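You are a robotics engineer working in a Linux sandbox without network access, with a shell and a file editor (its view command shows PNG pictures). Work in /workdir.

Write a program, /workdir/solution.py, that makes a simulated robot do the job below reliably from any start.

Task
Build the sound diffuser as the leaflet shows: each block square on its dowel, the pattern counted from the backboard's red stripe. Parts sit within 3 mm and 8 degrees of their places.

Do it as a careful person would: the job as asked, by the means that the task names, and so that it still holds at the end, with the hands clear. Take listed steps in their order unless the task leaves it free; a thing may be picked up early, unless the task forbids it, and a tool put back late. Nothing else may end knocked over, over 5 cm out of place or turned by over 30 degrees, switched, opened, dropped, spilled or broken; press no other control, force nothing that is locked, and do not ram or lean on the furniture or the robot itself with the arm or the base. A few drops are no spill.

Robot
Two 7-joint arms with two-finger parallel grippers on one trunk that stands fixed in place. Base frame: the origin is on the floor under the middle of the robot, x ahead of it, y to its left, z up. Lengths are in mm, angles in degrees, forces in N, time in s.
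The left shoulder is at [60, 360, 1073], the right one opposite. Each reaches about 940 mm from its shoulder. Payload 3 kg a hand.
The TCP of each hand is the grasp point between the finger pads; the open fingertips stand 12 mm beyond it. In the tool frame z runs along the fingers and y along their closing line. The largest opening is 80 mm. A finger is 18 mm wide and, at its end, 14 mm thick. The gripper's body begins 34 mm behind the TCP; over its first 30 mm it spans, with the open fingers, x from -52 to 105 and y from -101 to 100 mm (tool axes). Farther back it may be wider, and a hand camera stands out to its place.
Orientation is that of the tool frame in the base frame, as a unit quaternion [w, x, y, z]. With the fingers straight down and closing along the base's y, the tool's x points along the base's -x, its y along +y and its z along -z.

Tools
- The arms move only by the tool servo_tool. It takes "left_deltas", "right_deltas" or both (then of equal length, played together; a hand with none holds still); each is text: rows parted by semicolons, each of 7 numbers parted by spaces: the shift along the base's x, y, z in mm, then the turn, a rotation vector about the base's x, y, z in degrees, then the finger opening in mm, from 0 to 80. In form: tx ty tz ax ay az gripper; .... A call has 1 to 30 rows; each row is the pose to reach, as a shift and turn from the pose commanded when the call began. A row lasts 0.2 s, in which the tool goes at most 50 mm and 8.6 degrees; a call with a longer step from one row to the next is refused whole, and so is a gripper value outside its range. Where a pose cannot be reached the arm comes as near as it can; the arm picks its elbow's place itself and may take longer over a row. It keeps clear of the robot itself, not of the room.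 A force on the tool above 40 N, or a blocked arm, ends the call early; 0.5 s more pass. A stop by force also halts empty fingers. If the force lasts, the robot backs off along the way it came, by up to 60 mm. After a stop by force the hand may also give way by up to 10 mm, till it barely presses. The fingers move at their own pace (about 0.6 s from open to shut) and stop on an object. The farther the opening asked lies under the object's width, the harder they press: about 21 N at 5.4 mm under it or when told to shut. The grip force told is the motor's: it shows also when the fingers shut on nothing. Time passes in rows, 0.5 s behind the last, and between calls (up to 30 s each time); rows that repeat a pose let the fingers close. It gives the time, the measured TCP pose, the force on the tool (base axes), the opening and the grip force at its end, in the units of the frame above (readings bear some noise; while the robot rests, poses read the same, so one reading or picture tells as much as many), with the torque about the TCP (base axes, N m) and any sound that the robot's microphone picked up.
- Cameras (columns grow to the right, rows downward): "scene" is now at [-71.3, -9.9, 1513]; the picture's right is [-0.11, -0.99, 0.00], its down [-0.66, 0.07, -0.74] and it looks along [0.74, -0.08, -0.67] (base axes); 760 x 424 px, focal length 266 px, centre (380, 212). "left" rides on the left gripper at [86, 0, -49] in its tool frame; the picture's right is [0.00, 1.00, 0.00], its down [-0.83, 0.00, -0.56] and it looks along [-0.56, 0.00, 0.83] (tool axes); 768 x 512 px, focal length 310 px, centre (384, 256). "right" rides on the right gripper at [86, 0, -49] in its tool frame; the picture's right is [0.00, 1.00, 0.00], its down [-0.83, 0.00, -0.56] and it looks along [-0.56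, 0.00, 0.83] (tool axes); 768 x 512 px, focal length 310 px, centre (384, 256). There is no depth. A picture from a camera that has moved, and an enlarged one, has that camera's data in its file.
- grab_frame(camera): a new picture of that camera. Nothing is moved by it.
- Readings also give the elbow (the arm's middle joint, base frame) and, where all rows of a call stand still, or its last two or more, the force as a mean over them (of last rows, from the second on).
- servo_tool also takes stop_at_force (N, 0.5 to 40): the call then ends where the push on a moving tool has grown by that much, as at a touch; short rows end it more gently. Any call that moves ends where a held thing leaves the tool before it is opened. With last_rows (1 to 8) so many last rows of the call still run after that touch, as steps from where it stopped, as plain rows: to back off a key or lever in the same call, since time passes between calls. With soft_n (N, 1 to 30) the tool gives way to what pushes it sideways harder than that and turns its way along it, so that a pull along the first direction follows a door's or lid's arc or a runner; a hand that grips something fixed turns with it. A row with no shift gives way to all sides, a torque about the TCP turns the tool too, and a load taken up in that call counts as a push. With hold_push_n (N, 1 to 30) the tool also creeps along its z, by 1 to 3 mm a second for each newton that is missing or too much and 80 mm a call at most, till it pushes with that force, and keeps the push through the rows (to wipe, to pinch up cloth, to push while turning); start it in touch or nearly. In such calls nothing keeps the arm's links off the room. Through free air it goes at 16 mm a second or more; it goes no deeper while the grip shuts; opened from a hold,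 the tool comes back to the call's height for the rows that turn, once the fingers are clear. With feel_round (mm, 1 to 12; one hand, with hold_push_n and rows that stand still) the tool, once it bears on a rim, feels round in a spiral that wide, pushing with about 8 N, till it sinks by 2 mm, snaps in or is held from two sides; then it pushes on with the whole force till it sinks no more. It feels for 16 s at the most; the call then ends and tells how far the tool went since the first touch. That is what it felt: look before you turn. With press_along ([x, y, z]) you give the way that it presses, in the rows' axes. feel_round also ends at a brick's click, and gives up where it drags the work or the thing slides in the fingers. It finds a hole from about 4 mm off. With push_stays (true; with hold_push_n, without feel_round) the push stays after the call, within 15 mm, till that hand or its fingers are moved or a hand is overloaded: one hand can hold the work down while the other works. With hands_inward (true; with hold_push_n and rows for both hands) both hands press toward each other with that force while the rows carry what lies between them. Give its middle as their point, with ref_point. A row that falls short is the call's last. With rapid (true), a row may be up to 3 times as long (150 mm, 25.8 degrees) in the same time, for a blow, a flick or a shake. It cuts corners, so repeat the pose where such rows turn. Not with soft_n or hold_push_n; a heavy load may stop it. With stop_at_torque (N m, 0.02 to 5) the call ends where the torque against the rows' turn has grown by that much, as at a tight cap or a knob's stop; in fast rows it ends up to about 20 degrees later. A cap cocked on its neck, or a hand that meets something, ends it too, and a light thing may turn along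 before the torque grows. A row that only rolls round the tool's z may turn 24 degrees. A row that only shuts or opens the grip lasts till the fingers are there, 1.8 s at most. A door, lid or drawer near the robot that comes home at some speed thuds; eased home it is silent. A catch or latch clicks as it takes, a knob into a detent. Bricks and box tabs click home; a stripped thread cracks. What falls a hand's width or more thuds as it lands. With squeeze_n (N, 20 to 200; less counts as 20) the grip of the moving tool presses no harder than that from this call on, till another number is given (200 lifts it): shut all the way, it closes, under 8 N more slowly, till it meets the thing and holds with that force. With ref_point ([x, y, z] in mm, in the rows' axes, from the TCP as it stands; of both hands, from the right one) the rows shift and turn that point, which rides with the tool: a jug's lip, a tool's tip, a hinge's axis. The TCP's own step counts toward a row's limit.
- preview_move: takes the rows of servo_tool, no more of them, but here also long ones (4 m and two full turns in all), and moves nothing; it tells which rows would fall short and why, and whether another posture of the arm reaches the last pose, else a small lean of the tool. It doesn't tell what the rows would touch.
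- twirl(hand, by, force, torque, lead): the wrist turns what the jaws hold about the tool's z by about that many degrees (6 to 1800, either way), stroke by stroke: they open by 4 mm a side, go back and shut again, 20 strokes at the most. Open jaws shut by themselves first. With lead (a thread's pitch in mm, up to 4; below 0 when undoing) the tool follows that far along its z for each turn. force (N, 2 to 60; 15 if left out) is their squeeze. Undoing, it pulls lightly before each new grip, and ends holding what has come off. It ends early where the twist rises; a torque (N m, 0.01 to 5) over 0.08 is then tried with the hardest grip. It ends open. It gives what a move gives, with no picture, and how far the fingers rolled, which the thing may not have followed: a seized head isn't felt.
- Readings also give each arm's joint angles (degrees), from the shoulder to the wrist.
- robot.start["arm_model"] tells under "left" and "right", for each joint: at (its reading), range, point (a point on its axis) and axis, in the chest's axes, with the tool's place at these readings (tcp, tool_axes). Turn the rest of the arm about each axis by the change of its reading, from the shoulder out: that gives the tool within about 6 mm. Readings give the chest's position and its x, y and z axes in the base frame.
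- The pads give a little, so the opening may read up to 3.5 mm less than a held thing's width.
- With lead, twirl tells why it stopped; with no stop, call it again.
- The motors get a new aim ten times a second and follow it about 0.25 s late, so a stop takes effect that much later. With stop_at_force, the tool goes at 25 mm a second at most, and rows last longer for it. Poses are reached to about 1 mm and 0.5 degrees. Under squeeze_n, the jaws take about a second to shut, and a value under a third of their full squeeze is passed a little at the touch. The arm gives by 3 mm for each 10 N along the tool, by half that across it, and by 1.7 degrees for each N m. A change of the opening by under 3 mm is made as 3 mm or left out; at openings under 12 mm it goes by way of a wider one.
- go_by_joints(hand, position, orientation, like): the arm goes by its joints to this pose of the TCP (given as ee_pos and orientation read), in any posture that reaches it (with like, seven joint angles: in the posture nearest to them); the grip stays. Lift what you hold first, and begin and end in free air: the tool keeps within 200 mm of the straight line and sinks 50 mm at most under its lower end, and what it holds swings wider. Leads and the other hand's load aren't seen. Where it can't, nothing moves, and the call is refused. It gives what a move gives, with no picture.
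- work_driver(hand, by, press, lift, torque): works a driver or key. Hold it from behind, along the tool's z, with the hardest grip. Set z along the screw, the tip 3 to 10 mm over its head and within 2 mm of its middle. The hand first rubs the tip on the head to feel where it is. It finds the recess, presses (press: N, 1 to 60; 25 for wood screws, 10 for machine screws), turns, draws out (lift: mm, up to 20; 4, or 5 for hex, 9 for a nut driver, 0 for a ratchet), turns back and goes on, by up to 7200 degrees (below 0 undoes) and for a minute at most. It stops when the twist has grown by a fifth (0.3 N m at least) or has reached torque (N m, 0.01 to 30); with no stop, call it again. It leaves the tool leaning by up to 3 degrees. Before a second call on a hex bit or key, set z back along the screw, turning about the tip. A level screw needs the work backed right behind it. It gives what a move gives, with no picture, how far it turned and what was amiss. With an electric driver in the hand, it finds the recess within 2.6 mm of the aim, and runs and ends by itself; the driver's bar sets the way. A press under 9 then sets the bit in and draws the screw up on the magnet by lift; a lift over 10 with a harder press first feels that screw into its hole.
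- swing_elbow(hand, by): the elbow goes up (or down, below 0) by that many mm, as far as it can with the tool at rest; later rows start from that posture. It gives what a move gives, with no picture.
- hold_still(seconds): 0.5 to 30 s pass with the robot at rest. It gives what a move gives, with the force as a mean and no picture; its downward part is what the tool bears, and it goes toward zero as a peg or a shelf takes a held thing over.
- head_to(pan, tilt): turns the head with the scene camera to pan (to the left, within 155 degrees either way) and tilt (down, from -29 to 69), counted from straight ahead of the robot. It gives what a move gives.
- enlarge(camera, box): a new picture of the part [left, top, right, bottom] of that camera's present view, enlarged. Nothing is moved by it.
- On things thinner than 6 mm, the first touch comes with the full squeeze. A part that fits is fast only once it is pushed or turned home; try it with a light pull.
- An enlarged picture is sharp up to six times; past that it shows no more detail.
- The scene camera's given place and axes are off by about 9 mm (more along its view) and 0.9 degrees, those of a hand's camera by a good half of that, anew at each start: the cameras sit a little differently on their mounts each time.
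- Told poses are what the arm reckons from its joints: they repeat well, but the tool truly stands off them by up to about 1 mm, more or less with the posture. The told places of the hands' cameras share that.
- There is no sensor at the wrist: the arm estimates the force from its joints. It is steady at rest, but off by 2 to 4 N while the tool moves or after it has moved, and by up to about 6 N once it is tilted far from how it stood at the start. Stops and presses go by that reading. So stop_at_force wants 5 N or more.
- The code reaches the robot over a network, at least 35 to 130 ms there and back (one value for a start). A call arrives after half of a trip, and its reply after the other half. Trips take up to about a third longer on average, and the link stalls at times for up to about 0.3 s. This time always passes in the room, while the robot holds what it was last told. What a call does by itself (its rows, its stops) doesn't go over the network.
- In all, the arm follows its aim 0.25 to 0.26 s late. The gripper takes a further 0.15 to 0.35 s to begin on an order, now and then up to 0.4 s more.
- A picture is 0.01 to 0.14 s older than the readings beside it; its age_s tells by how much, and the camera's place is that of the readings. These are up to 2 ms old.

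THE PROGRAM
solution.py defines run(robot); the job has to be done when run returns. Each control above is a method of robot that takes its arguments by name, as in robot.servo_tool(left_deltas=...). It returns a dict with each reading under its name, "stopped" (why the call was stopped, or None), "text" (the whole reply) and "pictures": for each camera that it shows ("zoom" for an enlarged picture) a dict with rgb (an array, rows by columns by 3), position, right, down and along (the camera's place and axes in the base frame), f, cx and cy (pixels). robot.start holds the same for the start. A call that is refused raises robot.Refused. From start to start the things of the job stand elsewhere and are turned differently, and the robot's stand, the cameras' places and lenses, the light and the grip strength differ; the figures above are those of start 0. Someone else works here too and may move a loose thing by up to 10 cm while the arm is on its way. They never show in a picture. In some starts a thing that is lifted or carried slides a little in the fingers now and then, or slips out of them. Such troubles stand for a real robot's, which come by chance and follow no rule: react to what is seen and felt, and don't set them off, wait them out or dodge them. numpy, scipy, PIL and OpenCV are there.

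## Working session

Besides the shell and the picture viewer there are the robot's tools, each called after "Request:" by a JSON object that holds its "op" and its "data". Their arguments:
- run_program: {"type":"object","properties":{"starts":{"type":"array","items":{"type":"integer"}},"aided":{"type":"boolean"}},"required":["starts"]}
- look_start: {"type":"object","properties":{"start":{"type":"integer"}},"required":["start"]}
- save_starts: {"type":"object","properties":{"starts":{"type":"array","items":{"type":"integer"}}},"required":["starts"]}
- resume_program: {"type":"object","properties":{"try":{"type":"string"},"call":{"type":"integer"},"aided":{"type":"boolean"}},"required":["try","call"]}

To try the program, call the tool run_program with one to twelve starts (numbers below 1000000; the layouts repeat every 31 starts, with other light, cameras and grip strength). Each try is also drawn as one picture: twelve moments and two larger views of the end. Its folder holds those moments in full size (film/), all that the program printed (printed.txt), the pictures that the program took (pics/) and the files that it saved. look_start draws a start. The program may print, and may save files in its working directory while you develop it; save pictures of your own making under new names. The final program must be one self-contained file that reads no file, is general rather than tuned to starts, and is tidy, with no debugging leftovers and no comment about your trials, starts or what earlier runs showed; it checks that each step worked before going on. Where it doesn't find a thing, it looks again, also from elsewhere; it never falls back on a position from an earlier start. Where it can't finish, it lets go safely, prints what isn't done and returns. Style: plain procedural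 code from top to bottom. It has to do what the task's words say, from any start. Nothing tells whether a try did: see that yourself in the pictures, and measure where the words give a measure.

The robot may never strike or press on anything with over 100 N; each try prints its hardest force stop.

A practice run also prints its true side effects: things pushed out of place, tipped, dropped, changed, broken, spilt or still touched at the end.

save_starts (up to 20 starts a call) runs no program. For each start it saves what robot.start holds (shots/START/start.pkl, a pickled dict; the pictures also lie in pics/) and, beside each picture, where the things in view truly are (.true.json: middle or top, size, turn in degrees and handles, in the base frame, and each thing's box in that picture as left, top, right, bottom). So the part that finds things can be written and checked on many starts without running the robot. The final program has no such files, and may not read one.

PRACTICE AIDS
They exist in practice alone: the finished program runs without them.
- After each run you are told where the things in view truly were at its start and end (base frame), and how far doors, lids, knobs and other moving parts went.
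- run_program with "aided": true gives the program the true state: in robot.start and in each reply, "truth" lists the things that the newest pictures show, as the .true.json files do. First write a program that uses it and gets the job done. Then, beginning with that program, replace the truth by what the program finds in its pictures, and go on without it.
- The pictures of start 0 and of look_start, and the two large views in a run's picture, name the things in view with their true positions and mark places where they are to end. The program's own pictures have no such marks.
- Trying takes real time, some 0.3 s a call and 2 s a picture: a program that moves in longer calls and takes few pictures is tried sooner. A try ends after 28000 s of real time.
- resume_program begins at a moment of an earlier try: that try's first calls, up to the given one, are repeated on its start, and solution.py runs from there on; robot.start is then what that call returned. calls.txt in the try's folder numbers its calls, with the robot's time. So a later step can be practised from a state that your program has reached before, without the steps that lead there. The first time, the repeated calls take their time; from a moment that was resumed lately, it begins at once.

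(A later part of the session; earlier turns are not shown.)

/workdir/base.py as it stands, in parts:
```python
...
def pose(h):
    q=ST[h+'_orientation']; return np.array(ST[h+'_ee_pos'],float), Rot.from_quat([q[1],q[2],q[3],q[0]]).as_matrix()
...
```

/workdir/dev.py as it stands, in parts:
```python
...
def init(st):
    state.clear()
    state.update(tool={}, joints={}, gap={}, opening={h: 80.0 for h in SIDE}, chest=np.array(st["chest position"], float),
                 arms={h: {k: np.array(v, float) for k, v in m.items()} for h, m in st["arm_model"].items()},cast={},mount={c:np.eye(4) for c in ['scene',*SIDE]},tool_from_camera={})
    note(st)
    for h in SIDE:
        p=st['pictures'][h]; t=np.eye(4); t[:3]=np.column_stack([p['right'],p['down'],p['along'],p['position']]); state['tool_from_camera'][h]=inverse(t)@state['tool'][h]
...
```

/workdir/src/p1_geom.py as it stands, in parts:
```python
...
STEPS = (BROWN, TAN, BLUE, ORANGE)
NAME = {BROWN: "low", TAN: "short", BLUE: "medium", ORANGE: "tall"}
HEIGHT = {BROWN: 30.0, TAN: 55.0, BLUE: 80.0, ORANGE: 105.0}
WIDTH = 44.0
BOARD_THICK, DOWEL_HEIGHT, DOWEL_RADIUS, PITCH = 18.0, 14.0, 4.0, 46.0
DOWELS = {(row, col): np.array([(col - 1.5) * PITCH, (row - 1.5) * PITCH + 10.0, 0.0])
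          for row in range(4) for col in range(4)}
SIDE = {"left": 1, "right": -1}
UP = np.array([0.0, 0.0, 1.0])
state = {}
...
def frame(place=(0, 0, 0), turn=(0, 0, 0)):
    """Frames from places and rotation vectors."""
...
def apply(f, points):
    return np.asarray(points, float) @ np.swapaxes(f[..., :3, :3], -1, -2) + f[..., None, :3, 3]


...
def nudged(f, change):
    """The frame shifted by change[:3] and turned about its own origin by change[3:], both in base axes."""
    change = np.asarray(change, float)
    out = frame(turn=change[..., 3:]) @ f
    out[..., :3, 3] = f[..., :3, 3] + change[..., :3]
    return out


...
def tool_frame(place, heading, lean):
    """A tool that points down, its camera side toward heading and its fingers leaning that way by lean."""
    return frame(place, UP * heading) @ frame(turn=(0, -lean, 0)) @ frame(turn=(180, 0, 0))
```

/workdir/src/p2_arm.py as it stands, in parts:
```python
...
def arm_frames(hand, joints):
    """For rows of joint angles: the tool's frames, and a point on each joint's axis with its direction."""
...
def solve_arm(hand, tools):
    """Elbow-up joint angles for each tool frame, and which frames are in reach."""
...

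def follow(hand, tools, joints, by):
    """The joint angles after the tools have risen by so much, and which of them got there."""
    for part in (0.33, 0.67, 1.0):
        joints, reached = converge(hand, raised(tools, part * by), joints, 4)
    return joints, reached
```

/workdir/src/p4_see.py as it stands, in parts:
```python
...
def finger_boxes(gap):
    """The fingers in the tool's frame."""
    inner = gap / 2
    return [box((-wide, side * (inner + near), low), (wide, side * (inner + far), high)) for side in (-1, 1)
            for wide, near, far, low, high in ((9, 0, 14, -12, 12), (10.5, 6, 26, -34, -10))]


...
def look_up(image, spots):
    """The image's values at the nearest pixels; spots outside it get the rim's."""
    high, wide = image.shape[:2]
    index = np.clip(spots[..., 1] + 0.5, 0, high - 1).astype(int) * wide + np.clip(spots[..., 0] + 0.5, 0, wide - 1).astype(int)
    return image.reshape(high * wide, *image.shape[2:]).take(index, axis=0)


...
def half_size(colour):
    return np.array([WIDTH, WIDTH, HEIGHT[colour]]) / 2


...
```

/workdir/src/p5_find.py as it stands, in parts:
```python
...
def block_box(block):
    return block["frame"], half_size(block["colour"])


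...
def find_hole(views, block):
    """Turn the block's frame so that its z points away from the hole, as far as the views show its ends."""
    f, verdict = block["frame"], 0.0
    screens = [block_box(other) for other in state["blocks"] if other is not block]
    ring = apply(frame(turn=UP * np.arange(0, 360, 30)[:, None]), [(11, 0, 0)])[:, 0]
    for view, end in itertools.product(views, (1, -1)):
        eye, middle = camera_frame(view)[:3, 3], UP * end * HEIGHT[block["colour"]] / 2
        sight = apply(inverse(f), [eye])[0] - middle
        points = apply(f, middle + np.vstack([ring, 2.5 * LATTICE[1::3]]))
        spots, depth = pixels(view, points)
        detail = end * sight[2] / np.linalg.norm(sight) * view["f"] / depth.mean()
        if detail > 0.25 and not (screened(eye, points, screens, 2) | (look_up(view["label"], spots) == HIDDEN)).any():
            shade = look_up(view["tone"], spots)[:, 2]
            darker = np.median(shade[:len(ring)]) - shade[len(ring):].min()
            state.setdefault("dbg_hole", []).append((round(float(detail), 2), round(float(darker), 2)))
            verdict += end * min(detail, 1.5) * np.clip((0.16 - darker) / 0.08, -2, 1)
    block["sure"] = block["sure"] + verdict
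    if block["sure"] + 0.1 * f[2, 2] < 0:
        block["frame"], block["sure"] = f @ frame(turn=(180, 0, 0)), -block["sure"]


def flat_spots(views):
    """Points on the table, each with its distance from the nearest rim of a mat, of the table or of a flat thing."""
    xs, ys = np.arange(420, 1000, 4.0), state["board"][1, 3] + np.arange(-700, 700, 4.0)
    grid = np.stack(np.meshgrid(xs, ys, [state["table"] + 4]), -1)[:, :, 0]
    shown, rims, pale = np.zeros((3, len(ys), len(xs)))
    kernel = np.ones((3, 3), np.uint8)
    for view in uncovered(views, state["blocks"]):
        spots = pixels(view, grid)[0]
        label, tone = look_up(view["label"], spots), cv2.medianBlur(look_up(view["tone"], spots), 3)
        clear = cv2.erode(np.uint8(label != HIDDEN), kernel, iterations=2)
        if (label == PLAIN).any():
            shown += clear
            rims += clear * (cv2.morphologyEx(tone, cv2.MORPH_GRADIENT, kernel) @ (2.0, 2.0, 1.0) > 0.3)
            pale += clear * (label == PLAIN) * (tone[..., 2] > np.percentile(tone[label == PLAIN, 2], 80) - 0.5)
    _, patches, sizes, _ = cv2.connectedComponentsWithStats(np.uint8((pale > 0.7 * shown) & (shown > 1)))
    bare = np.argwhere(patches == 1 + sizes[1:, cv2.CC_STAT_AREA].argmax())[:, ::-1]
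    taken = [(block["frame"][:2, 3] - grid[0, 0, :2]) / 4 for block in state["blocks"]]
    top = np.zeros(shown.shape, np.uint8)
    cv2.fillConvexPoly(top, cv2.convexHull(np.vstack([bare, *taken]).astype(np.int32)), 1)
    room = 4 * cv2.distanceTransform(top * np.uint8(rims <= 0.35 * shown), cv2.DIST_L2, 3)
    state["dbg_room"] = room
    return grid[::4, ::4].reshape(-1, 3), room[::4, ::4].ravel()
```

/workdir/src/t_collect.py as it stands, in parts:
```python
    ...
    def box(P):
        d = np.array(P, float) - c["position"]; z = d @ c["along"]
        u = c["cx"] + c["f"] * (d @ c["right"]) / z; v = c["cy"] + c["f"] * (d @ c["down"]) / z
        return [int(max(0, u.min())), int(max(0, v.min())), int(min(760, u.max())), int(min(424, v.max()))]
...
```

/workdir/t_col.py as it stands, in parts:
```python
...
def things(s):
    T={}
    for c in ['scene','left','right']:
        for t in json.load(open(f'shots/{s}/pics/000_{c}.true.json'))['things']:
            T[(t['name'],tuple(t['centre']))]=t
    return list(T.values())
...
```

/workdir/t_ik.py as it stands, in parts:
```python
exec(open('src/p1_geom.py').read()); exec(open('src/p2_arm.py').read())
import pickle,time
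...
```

View /workdir/pics/a.png

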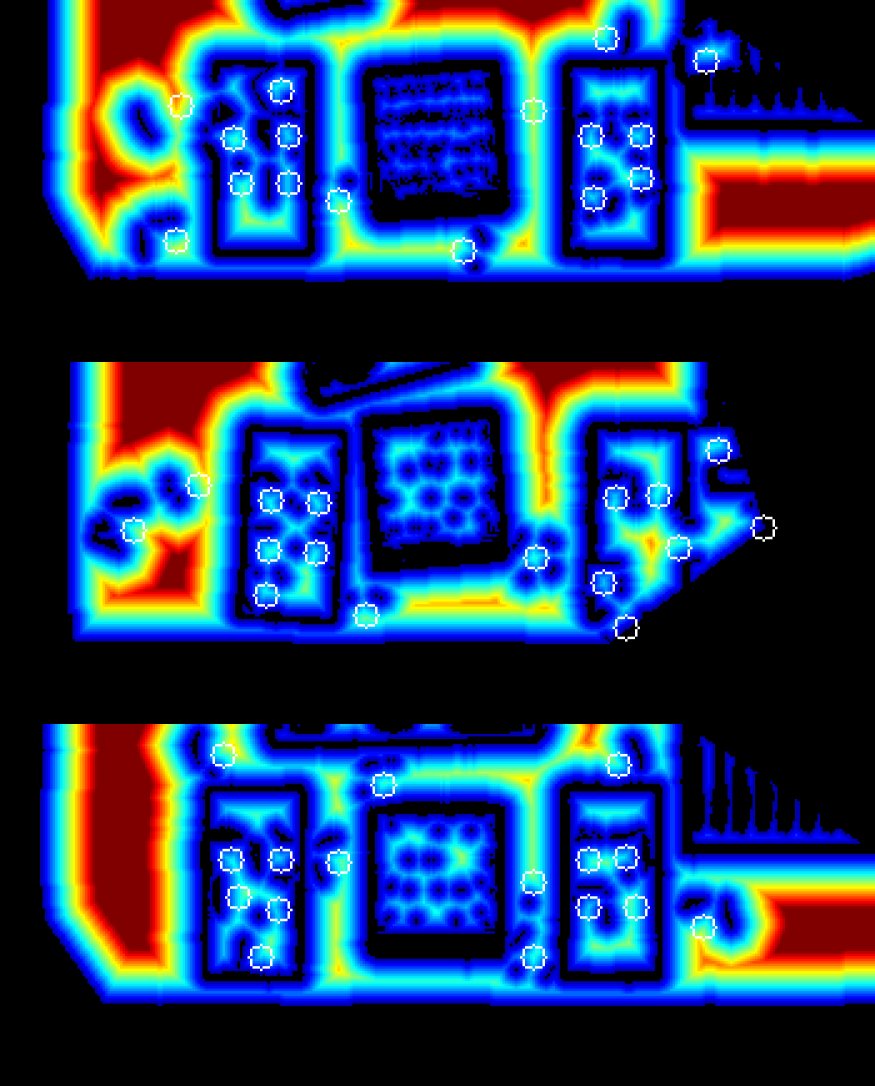

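```bash
cd /workdir && python - <<'E'
import re
p=open('src/p5_find.py').read()
p=re.sub(r' +state.setdefault\("dbg_hole".*\n','',p).replace('    state["dbg_room"] = room\n','')
p=p.replace('np.clip((0.16 - darker) / 0.08, -2, 1)','np.clip((0.25 - darker) / 0.15, -2, 1)')
p=p.replace('bare = np.argwhere(patches == 1 + sizes[1:, cv2.CC_STAT_AREA].argmax())[:, ::-1]','bare = np.argwhere((patches > 0) & (sizes[patches, cv2.CC_STAT_AREA] > 600))[:, ::-1]')
open('src/p5_find.py','w').write(p)
p=open('src/p2_arm.py').read()
p=p[:p.index('\n\ndef follow(')]
open('src/p2_arm.py','w').write(p)
E
cat > src/p7_plan.py <<'E'

# ---------------------------------------------------------------- keeping clear of things
# The hand comes and goes from above, so a map of the heights on the table tells what it would touch.

MAP_CORNER, MAP_SIZE = np.array([250.0, -950.0, 0.0]), (1900, 1100)
RELEASE_OPENING = 50.0


def skin(boxes, spacing):
    """Points on the surfaces of boxes."""
    points = []
    for f, half in boxes:
        grid = np.array(list(itertools.product(*[np.linspace(-1, 1, int(2 * h / spacing) + 2) for h in half])))
        points.append(apply(f, grid[np.abs(grid).max(1) == 1] * half))
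    return np.vstack(points)


# The gripper's body, its side box, the camera, the camera's strut and the flange with its lug, in the tool's frame.
HAND = np.vstack([skin([box((-24, -101, -110), (24, 101, -34)), box((-52, -16, -82), (-28, 16, -46)),
                        box((72, -13, -82), (105, 13, -50)), box((28, -10, -104), (76, 10, -82))], 15),
                  skin([box((-40, -40, -260), (40, 40, -108)), box((-36, -90, -150), (36, -40, -110))], 28)])
BOWL = np.array([p / np.linalg.norm(p) for p in LATTICE if p.any() and p[2] <= 0])


def forearm(hand, joints):
    """Points on the underside of the wrist and the forearm."""
    _, points, axes = arm_frames(hand, joints)
    wrist, along, aside = points[:, 5], axes[:, 4], axes[:, 5]
    along = along * np.sign(((points[:, 3] - wrist) * along).sum(1, keepdims=True))
    middles = [wrist + back * along + side * aside for back in (0, 70, 140, 210) for side in (-35, 35)]
    middles.append((wrist + points[:, 6]) / 2)
    return (np.stack(middles, 1)[:, :, None] + 55 * BOWL).reshape(len(joints), -1, 3)


def seat(dowel, colour):
    """The frame of a block on its dowel, within the board's frame."""
    return frame(DOWELS[dowel] + UP * HEIGHT[colour] / 2)


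def fixed_boxes():
    """What stays where it is: the board with its dowels and blocks, and the leaflet in level strips."""
    boxes = [(state["board"] @ BOARD_SHAPE[0][0], BOARD_SHAPE[0][1])]
    boxes += [(state["board"] @ frame(foot), np.array([DOWEL_RADIUS - 1, DOWEL_RADIUS - 1, DOWEL_HEIGHT])) for foot in DOWELS.values()]
    boxes += [(state["leaflet"] @ frame((0, up, -8)), np.array([SHEET[1][0] + 4, 6, 12])) for up in range(0, 310, 10)]
    return boxes + [block_box(block) for block in state["blocks"] if block["dowel"]]


def loose_blocks(besides=None):
    return [block for block in state["blocks"] if not block["dowel"] and block is not besides]


def height_map(boxes, margin, floor):
    """How high the boxes reach over each square millimetre, each grown sideways by the margin."""
    heights = np.full(MAP_SIZE, floor, np.float32)
    corners = [apply(f, CORNERS * half) for f, half in boxes]
    rim = apply(frame(turn=UP * np.arange(0, 360, 30)[:, None]), [(margin, 0, 0)])[:, 0]
    for points in sorted(corners, key=lambda points: points[:, 2].max()):
        outline_points = ((points - MAP_CORNER)[:, None] + rim).reshape(-1, 3)[:, :2]
        cv2.fillConvexPoly(heights, cv2.convexHull(outline_points.round().astype(np.int32)), max(float(points[:, 2].max()), floor))
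    return heights


def headroom(heights, points):
    """For each set of points, how far its worst one lies above the map."""
    return (points[..., 2] - look_up(heights, points - MAP_CORNER)).min(-1)


def hand_maps(boxes, margin=1.0):
    """The maps for the fingers and for the rest of the hand. Their floors lie above the mats and other flat things."""
    return height_map(boxes, margin, state["table"] + 4), height_map(boxes, margin + 6, state["table"] + 13)


def hand_room(maps, tools, opening, arm=None):
    """How far the hand at each of the frames stays above everything."""
    room = np.minimum(headroom(maps[0], apply(tools, skin(finger_boxes(opening), 8))), headroom(maps[1], apply(tools, HAND)) - 2)
    return room if arm is None else np.minimum(room, headroom(maps[1], arm) - 5)


# ---------------------------------------------------------------- choosing grips and moves
# A grip is the tool's frame within the block's. It works alike from each of the block's four sides.

SIDES = frame(turn=UP * np.arange(0, 360, 90)[:, None])
EXTRA_MOVE, IN_THE_WAY = 30.0, 45.0


def make_grips(colour):
    """The grips for a block, what each costs, and which are plain ones."""
    top, grips, costs, plain = HEIGHT[colour] / 2, [], [], []
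    for lean, out in itertools.product(np.arange(-180, 180, 7.5), (0, 7, 13)):
        levels = [(top - 7, 2), (top - 14, 0)] if abs(lean) < 120 else [(7 - top, 2)]
        for level, cost in levels + [(0, 0)] * bool(55 < abs(lean) < 125):
            grip = tool_frame((-out * np.sign(lean), 0, level), 0, lean)
            touches = (np.abs(apply(grip, HAND)) < half_size(colour) + 4).all(1).any()
            if not touches and (out == 0 or 20 < abs(lean) < 160):
                grips.append(grip), costs.append(cost + out / 2), plain.append(out == 0 and lean % 15 == 0)
    return np.array(grips), np.array(costs), np.array(plain)


def reach_costs(hand, tools, lift, limit=713.0):
    """What it costs to hold the tool at these frames and lift above them (inf if out of reach), and the joint angles."""
    shoulder = state["chest"] + state["arms"][hand]["point"][1]
    costs, joints = np.full(len(tools), np.inf), np.zeros((len(tools), 7))
    near = np.linalg.norm(tools[:, :3, 3] - 207 * tools[:, :3, 2] - shoulder, axis=1) < limit + 88
    if near.any():
        joints[near], reached = solve_arm(hand, tools[near])
        wrist = arm_frames(hand, joints[near])[1][:, 5] - shoulder
        stretch = np.maximum(np.linalg.norm(wrist, axis=1), np.linalg.norm(wrist + lift * UP, axis=1))
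        cost = np.maximum(stretch - 685, 0) ** 2 / 50 + (np.degrees(np.arccos(-tools[near, 2, 2].clip(-1, 1))) / 16) ** 2
        costs[near] = np.where(reached & (stretch < limit), cost + np.abs(joints[near, 6] + 45) / 120, np.inf)
    return costs, joints


def tool_costs(hand, tools, opening, lift, fixed, loose):
    """What it costs to work with the tool at each of the frames: inf where it cannot, more where loose blocks are in the way."""
    costs = np.full(len(tools), np.inf)
    able = np.flatnonzero((tools[:, 2, 2] < -0.38) & (np.abs(tools[:, 2, 1]) < 0.73))
    able = able[hand_room(fixed, tools[able], opening) > 1] if len(able) else able
    costs[able], joints = reach_costs(hand, tools[able], lift)
    able, joints = able[np.isfinite(costs[able])], joints[np.isfinite(costs[able])]
    if len(able):
        arm = forearm(hand, joints)
        room, spare = (hand_room(maps, tools[able], opening, arm) for maps in (fixed, loose))
        costs[able] += np.where(room > 1, np.maximum(10 - np.minimum(room, spare.clip(0)), 0) / 3, np.inf)
        costs[able] += (spare < 1) * (IN_THE_WAY + np.minimum(-spare, 60) / 6) + 10 * np.abs(tools[able, 2, 1])
    return costs


def grip_costs(poses, grips, wanted, opening, lift, maps):
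    """For blocks at the poses: the cost of each wanted grip with each hand (pose, hand, grip), and its tool frame."""
    tools = poses[:, None, None] @ SIDES @ grips[:, None]
    costs = np.full((len(SIDE), *tools.shape[:3]), np.inf)
    for i, hand in enumerate(SIDE):
        costs[i][:, wanted] = tool_costs(hand, tools[:, wanted].reshape(-1, 4, 4), opening, lift, *maps).reshape(len(poses), -1, 4)
    costs = costs.swapaxes(0, 1)
    return costs.min(-1), np.take_along_axis(tools[:, None], costs.argmin(-1)[..., None, None, None], 3)[:, :, :, 0]


def surroundings(block=None):
    """The maps of what is fixed and of the loose blocks besides this one."""
    return hand_maps(fixed_boxes()), hand_maps([block_box(other) for other in loose_blocks(block)], 2.5)


def free_spots(block, radius, keep_out=()):
    """Flat places with so much room round them, the better ones first and well apart."""
    spots, room = state["spots"]
    taken = height_map(fixed_boxes() + [block_box(other) for other in loose_blocks(block)] + list(keep_out), radius + 14, 0.0)
    spots = spots[(room >= radius - 8) & (look_up(taken, spots - MAP_CORNER) == 0)]
    crowd = sum(np.exp(-np.linalg.norm(spots - other["frame"][:3, 3], axis=1) / 70) for other in loose_blocks(block))
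    from_middle = np.abs(spots[:, 1] - state["board"][1, 3])
    order = np.argsort(crowd + np.abs(spots[:, 0] - 640) / 150 + np.abs(from_middle - (450 if len(keep_out) else 0)) / 500)
    chosen = []
    for spot in spots[order]:
        if all(np.linalg.norm(spot - other) > 70 for other in chosen):
            chosen.append(spot)
    return chosen


def resting_poses(spot, colour, lying):
    """A block at the spot, standing in several turns and, if asked for, lying in several."""
    poses = frame(spot + UP * HEIGHT[colour] / 2, UP * np.arange(0, 90, 15)[:, None])
    on_side = frame(spot + UP * WIDTH / 2, UP * np.arange(0, 360, 30)[:, None]) @ frame(turn=(90, 0, 0))
    return np.concatenate([poses, on_side]) if lying else poses


def pick_costs(block, grips, maps, skews):
    """The cost of taking the block with each hand and grip, the tool's frames, and by how much they are askew."""
    poses = nudged(block["frame"], [(0, 0, 0, 0, 0, skew) for skew in skews])
    parts = [grip_costs(pose[None], grips, np.ones(len(grips), bool), pick_opening(skew), 0, maps) for pose, skew in zip(poses, skews)]
    costs = np.array([part[0][0] + (15 + abs(skew) / 2) * bool(skew) for part, skew in zip(parts, skews)])
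    best = costs.argmin(0)
    tools = np.take_along_axis(np.array([part[1][0] for part in parts]), best[None, ..., None, None], 0)[0]
    return costs.min(0), tools, np.array(skews)[best]


def pick_opening(skew):
    return 58.0 + 0.6 * abs(skew)


def as_move(block, total, picks, puts, goals, dowel=None):
    """The cheapest of the totals (goal, hand, grip) as a move."""
    goal, hand, grip = np.unravel_index(total.argmin(), total.shape)
    return {"cost": total.min(), "block": block, "hand": list(SIDE)[hand], "take": picks[1][hand, grip], "skew": picks[2][hand, grip],
            "put": puts[goal, hand, grip], "goal": goals[goal], "dowel": dowel}


def staged_move(block, onward, maps, keep_out=()):
    """The first of the moves by which the block, set down and taken anew, gets into one of the grips that cost
    onward (hand, grip). With onward None, the move that just sets it down clear of keep_out."""
    colour = block["colour"]
    grips, own, plain = state["grips"][colour]
    picks = pick_costs(block, grips, maps, (0, -12, 12, -24, 24))
    wanted = np.isfinite(picks[0]).any(0) | (False if onward is None else np.isfinite(onward).any(0))
    moves = []
    for lying in (False, True) if np.isfinite(picks[0]).any() else ():
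        for spot in free_spots(block, max(HEIGHT[colour] / 2, 31) if lying else 31, keep_out)[:10]:
            poses = resting_poses(spot, colour, lying)
            costs, tools = grip_costs(poses, grips, wanted | (plain & lying), pick_opening(0) + 2, 0, maps)
            costs = np.where(costs < IN_THE_WAY, costs + own / 2, np.inf)
            value = 20.0 * (poses[:, 2, 2] < 0.5) if onward is None else (costs + onward).min((1, 2))
            for _ in range(2):
                again = (costs + value[:, None, None]).min(0) + EXTRA_MOVE
                value = np.minimum(value, (costs + again).min((1, 2)))
            moves.append(as_move(block, picks[0] + costs + value[:, None, None] + EXTRA_MOVE, picks, tools, poses))
            if sum(np.isfinite(move["cost"]) for move in moves) >= 3:
                break
        if any(np.isfinite(move["cost"]) for move in moves):
            break
    return min(moves, key=lambda move: move["cost"], default={"cost": np.inf})


def blockers(move):
    """The loose blocks in the way of a move, and the room that the hand needs for it as flat boxes."""
    tools = np.array([move["take"], move["put"]])
    arm = forearm(move["hand"], solve_arm(move["hand"], tools)[0])
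    openings = (pick_opening(move["skew"]), RELEASE_OPENING)
    found = [block for block in loose_blocks(move["block"])
             if min(hand_room(hand_maps([block_box(block)], 2.5), tools[[i]], openings[i], arm[[i]])[0] for i in range(2)) < 1]
    points = np.hstack([apply(tools, HAND), arm]).reshape(-1, 3)
    points = np.unique((points[points[:, 2] < state["table"] + 150] / 20).round() * (20, 20, 0), axis=0)
    return found, [(frame(point + UP), np.full(3, 15.0)) for point in np.vstack([points, tools[:, :3, 3]])]


def clearing(move, depth=3):
    """The move itself if nothing is in its way, or else one that takes a block out of its way."""
    if not np.isfinite(move["cost"]):
        return None
    found, corridor = blockers(move)
    if not found:
        return move
    asides = [staged_move(block, None, surroundings(block), corridor) for block in found if depth]
    return next(filter(None, (clearing(aside, depth - 1) for aside in sorted(asides, key=lambda aside: aside["cost"]))), None)


def next_move(colour):
    """The next move toward filling the free dowels of this colour, the hardest one first, or None."""
    grips, own, _ = state["grips"][colour]
    free = [dowel for dowel in DOWELS if state["pattern"][dowel] == colour and all(b["dowel"] != dowel for b in state["blocks"])]
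    goals = np.array([state["board"] @ seat(dowel, colour) for dowel in free])
    every, lift = np.ones(len(grips), bool), HEIGHT[colour] + 8
    bare = grip_costs(goals, grips, every, RELEASE_OPENING, lift, (hand_maps(fixed_boxes()), hand_maps([])))[0].min((1, 2))
    for i in np.argsort(-bare):
        moves, later = [], []
        for block in loose_blocks() if np.isfinite(bare[i]) else ():
            if block["colour"] == colour:
                maps = surroundings(block)
                puts, tools = grip_costs(goals[[i]], grips, every, RELEASE_OPENING, lift, maps)
                picks = pick_costs(block, grips, maps, (0,))
                unsure = np.inf if block["sure"] < 0.3 and block["frame"][2, 2] < 0.7 else 0.0
                moves.append(as_move(block, picks[0] + puts + own + unsure, picks, tools, goals[[i]], free[i]))
                later.append((picks[0].min(), block, puts[0] + own / 2, maps))
        for ease, block, onward, maps in sorted(later, key=lambda option: option[0]):
            if min(move["cost"] for move in moves) > min(ease, 20) + onward.min() + EXTRA_MOVE:
                moves.append(staged_move(block, onward, maps))
        move = next(filter(None, map(clearing, sorted(moves, key=lambda move: move["cost"]))), None)
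        if move:
            return move
    return None
E
cat > t_plan.py <<'E'
from dev import *
import json
from multiprocessing import Pool
PAT=dict(zip(DOWELS,[2,4,1,3,3,1,4,2,1,3,2,4,4,2,3,1]))
def setup(s):
    st=pickle.load(open(f'shots/{s}/start.pkl','rb')); init(st)
    T={}
    for fn in glob.glob(f'shots/{s}/pics/*.true.json'):
        J=json.load(open(fn)); J=J['things'] if isinstance(J,dict) else J
        for t in J: T[tuple(t['centre'])]=t
    T=list(T.values()); b=[t for t in T if 'board' in t['name']][0]
    state['board']=frame([*b['centre'][:2],758],UP*b['yaw']); state['table']=740.; state['pattern']=PAT
    state['leaflet']=frame([1000,b['centre'][1],742],UP*-90)@frame(turn=(60,0,0)); B=[]
    for t in T:
        if 'block' in t['name']:
            c=[k for k in STEPS if NAME[k]==t['name'].split()[0]][0]
            f=frame(t['centre'],UP*t['yaw'])
            if t['tilt']>45: f=frame(t['centre'],UP*t['yaw'])@frame(turn=(0,t['tilt']*(1 if s%2 else -1),0))
            B.append(dict(colour=c,frame=f,sure=3.,dowel=None))
    state['blocks']=B; state['grips']={c:make_grips(c) for c in STEPS}
    g=np.array([(x,b['centre'][1]+y,744.) for x in range(540,1000,16) for y in range(-560,560,16)]); y=g[:,1]-b['centre'][1]
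    room=g[:,0]-535
    for cy in (-275,285):
        d=np.maximum(np.abs(y-cy)-80,np.abs(g[:,0]-730)-150); room=np.minimum(room,np.abs(d)-8)
    room=np.minimum(room,np.maximum(790-g[:,0],y+400)-8)
    state['spots']=g,room
def go(s):
    setup(s); t=time.time(); out=[]
    for c in STEPS:
        n=0
        while any(b['colour']==c for b in loose_blocks()):
            m=next_move(c); n+=1
            if m is None or n>14: out.append('FAIL %s %s'%(NAME[c],[b['frame'][:3,3].round().tolist() for b in loose_blocks() if b['colour']==c])); [state['blocks'].pop(i) for i in range(len(state['blocks']))[::-1] if state['blocks'][i]['colour']==c and not state['blocks'][i]['dowel']]; break
            tl=lambda f:int(np.degrees(np.arccos(min(1,-f[2,2]))))
            if not m['dowel']: out.append('[%s%s %s%d>%d%s%s]'%('S' if m['block']['colour']==c else 'A',m['block']['colour'],m['hand'][0],tl(m['take']),tl(m['put']),' skew%d'%m['skew'] if m['skew'] else '',' lie' if m['goal'][2,2]<.5 else ''))
            else: out.append('%d'%tl(m['put']))
            m['block']['frame']=m['goal']; m['block']['dowel']=m['dowel']
        out.append('|')
    return '%d (%d) %ds '%(s,len(state['blocks']),time.time()-t)+' '.join(out)
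if __name__=='__main__':
    with Pool(2) as p:
        for r in p.imap(go,[int(a) for a in sys.argv[1:]] or range(31)): print(r,flush=True)
E
export OMP_NUM_THREADS=1 OPENBLAS_NUM_THREADS=1; python t_plan.py 0 12
```

```text
0 (15) 30s 29 15 [A2 l7>7] 7 [A4 r0>0] 0 | 37 15 29 0 | 29 15 0 45 | 22 15 22 |
12 (15) 26s 37 22 30 [A2 l7>7] 7 | 37 30 7 0 | 37 15 0 [S3 r31>37 skew-24] 0 | 22 22 15 |
```

```bash
cd /workdir && export OMP_NUM_THREADS=1 OPENBLAS_NUM_THREADS=1; timeout 570 python t_plan.py
```

```text
0 (15) 30s 29 15 [A2 l7>7] 7 [A4 r0>0] 0 | 37 15 29 0 | 29 15 0 45 | 22 15 22 |
1 (15) 57s 22 15 [A2 r0>0] [A2 r0>0] 15 [A3 l0>0] [A4 l0>0] 22 | 29 15 7 15 | 29 15 0 [S3 r7>7] 0 | 22 7 7 |
2 (15) 47s 15 29 [A2 l7>7] 7 [A4 r0>0] [A3 r0>0] 29 | 15 0 7 0 | 15 7 37 29 | 15 0 7 |
3 (14) 33s 15 0 [A2 r7>7] 7 [A4 l0>0] 0 | 29 7 15 FAIL short [[903.0, 65.0, 767.0]] | 15 7 0 29 | 15 0 45 |
4 (15) 39s 15 7 29 [A4 l0>0] 22 | 22 7 7 0 | 15 7 0 [A4 r0>0] 45 | 15 0 22 |
5 (15) 46s 7 7 [A4 r0>0] 0 [A4 l0>0] 0 | 29 7 15 0 | 15 7 0 52 | 22 0 7 |
6 (14) 28s 15 7 0 [A4 r0>0] [A2 l7>7] 7 | 15 0 29 7 | 15 7 0 FAIL medium [[931.0, -139.0, 780.0]] | 22 0 15 |
7 (15) 54s 22 [A2 l7>7] 7 [A4 l0>0] 7 [A4 r0>0] 7 | 15 7 7 7 | 15 7 0 37 | 22 7 37 |
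8 (15) 49s 29 0 [A4 r0>0] 7 [A4 l0>0] [A2 l7>7] 7 | 22 15 0 7 | 29 7 15 37 | 15 15 7 |
9 (15) 42s 29 29 [A2 r0>0] [A2 r22>22] 15 [A4 l0>0] 0 | 22 15 7 0 | 29 7 0 22 | 15 15 7 |
10 (15) 52s 30 [S1 r0>0] 7 [A2 l0>0] 7 [A4 r0>0] 0 | 30 15 7 [A3 r0>0] [S2 r0>0] 0 | 37 37 59 37 | 15 22 37 |
11 (15) 32s 22 15 [A2 r7>7] 7 [A2 l7>7] 7 | 29 7 0 0 | 37 0 7 | 15 15 22 37 |
12 (15) 25s 37 22 30 [A2 l7>7] 7 | 37 30 7 0 | 37 15 0 [S3 r31>37 skew-24] 0 | 22 22 15 |
13 (15) 56s 22 [A2 l7>7] 7 [A4 r0>0] 7 [A3 r0>0] [S1 r15>15] 0 | 22 15 7 29 | 29 15 22 [S3 l37>37 skew12] 7 | 22 7 [S4 r0>0] 0 |
14 (14) 36s 37 [S1 r0>0] 7 [A2 l7>7] 7 [A4 r0>0] 7 | 22 15 7 7 | 30 7 37 37 | 15 7 FAIL tall [[913.0, 82.0, 792.0]] |
15 (15) 54s 29 [A2 r0>0] 14 [A4 l0>0] 7 22 | 14 0 7 [A3 l7>7] 14 | 14 22 7 45 | 29 0 0 |
16 (15) 38s 22 22 [A2 l7>7] 7 [A4 l0>0] 15 | 15 7 0 0 | 22 22 37 [S3 r18>59 skew24] 0 | 15 7 0 |
17 (15) 60s 37 [A3 r0>0] [A4 r0>0] 7 [A2 l7>7] 15 [A3 l7>7] [S1 l37>37 skew-24] 7 | 30 22 7 7 | 22 22 15 37 | 37 15 0 |
18 (14) 39s 22 0 [A2 l7>7] 7 [A4 l0>0] 15 | 15 7 0 0 | 22 7 0 37 | 15 [S4 r22>67] 7 FAIL tall [[933.0, 114.0, 792.0]] |
19 (14) 43s 22 0 [A2 l0>0] 7 [A2 l37>37] 7 | 15 7 0 [A4 l0>0] 15 | 22 22 15 [S3 l0>0 lie] 45 | 15 7 FAIL tall [[910.0, 88.0, 792.0]] |
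20 (15) 40s 15 7 [A4 l0>0] [A2 l7>7] 0 [A4 r0>0] 0 | 29 7 0 0 | 15 7 52 [S3 r37>37 skew24] 0 | 15 0 0 |
21 (15) 33s 15 22 [A4 r0>0] 7 [A4 l0>0] 7 | 37 30 30 [A3 r0>0] 15 | 30 22 7 15 | 37 7 22 |
22 (14) 39s 22 [A4 l0>0] 7 [A2 r7>7] 22 [A4 l0>0] [A3 l7>7] [S1 l37>37 skew24] 0 | 14 0 0 0 | 7 0 37 FAIL medium [[923.0, 121.0, 780.0]] | 29 0 0 |
23 (15) 46s 15 0 [A2 l0>0] 7 [A2 r0>0] [A4 r0>0] 45 | 22 7 7 15 | 0 0 7 37 | 15 7 [S4 r0>0] 0 |
24 (15) 54s 22 [A2 l7>7] 7 [A3 r0>0] [A2 l37>37] 15 [A3 l7>7] 7 | 29 15 0 [A4 r0>0] 29 | 29 22 0 [A4 l37>37] 37 | 22 7 7 |
```

```bash
cd /workdir && cat >> src/p7_plan.py <<'E'


def early_move():
    """A move that fetches a block which the growing pattern would shut in, or None."""
    for block in loose_blocks():
        if not block.get("judged"):
            later = [(state["board"] @ seat(dowel, colour), half_size(colour))
                     for dowel, colour in state["pattern"].items() if colour <= block["colour"]]
            maps = hand_maps(fixed_boxes() + later), hand_maps([])
            if pick_costs(block, state["grips"][block["colour"]][0], maps, (0,))[0].min() > 25:
                move = clearing(staged_move(block, None, surroundings(block), later))
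                if move:
                    return move
            block["judged"] = True
    return None
E
sed -i 's/m=next_move(c); n+=1/m=early_move() or next_move(c); n+=1/; s/n>14/n>20/' t_plan.py
export OMP_NUM_THREADS=1 OPENBLAS_NUM_THREADS=1; timeout 570 python t_plan.py 3 6 14 18 19 22 25 26 27 28 29 30
```

```text
3 (15) 25s [A2 l45>45 skew-12] 15 0 [A2 r7>7] 7 [A4 l0>0] 0 | 29 7 15 15 | 15 7 0 29 | 15 0 45 |
6 (15) 24s [A3 r45>45] 15 7 0 [A4 l0>0] [A2 l0>0] 7 | 15 0 29 7 | 15 7 0 7 | 22 37 15 |
14 (15) 30s [A4 l45>45] 37 [S1 r0>0] 7 [A2 l7>7] 7 [A4 r0>0] 7 | 22 15 7 7 | 30 7 37 37 | 15 7 0 |
18 (15) 32s [A4 l52>52] 22 0 [A2 l7>7] 7 [A4 l0>0] 15 | 15 7 0 0 | 22 7 0 37 | 15 7 [S4 r22>67] 0 |
19 (15) 44s [A4 l37>37] 22 0 [A2 l0>0] 7 [A2 r7>7] 7 | 15 15 0 [A4 l0>0] 15 | 22 22 15 [S3 l0>0 lie] 45 | 15 7 0 |
22 (15) 51s [A4 l0>0] [A4 l0>0] [A3 l0>0] [S1 l37>37 skew24] [A3 l45>45] 22 22 29 [A4 r0>0] 7 | 14 0 0 7 | 7 0 37 14 | 29 0 0 |
25 (15) 44s 15 [S1 r7>7] 22 [A4 r0>0] 7 [A2 l7>7] 15 | 30 7 37 [A3 l0>0] [A4 l0>0] 22 | 22 15 52 67 | 30 7 [S4 l22>67 skew-24] 0 |
26 (15) 17s 15 15 45 [A2 l7>7] 7 | 29 7 0 15 | 22 0 0 0 | 15 15 29 |
27 (15) 35s [A3 l37>37] 22 [S1 l29>29 skew-24] 7 0 [A4 r0>0] 0 | 15 7 37 [A3 l7>7] 29 | 15 7 7 [S3 r45>45] 0 | 15 7 15 |
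28 (15) 32s [A4 l45>45] 30 0 [A4 r0>0] 15 [A4 l0>0] 0 | 22 22 0 0 | 22 22 22 37 | 15 15 0 |
29 (15) 36s 30 [A4 l0>0] 7 [A4 r0>0] 7 [A3 l30>29] 30 | 22 7 7 0 | 30 0 15 0 | 15 22 37 |
30 (15) 41s [A2 l37>37 skew24] [A3 r37>37] [A3 r0>0] 15 [A2 l0>0] 7 [A4 r0>0] 0 [A4 l0>0] 7 | 22 7 0 7 | 22 15 7 45 | 15 7 7 |
```

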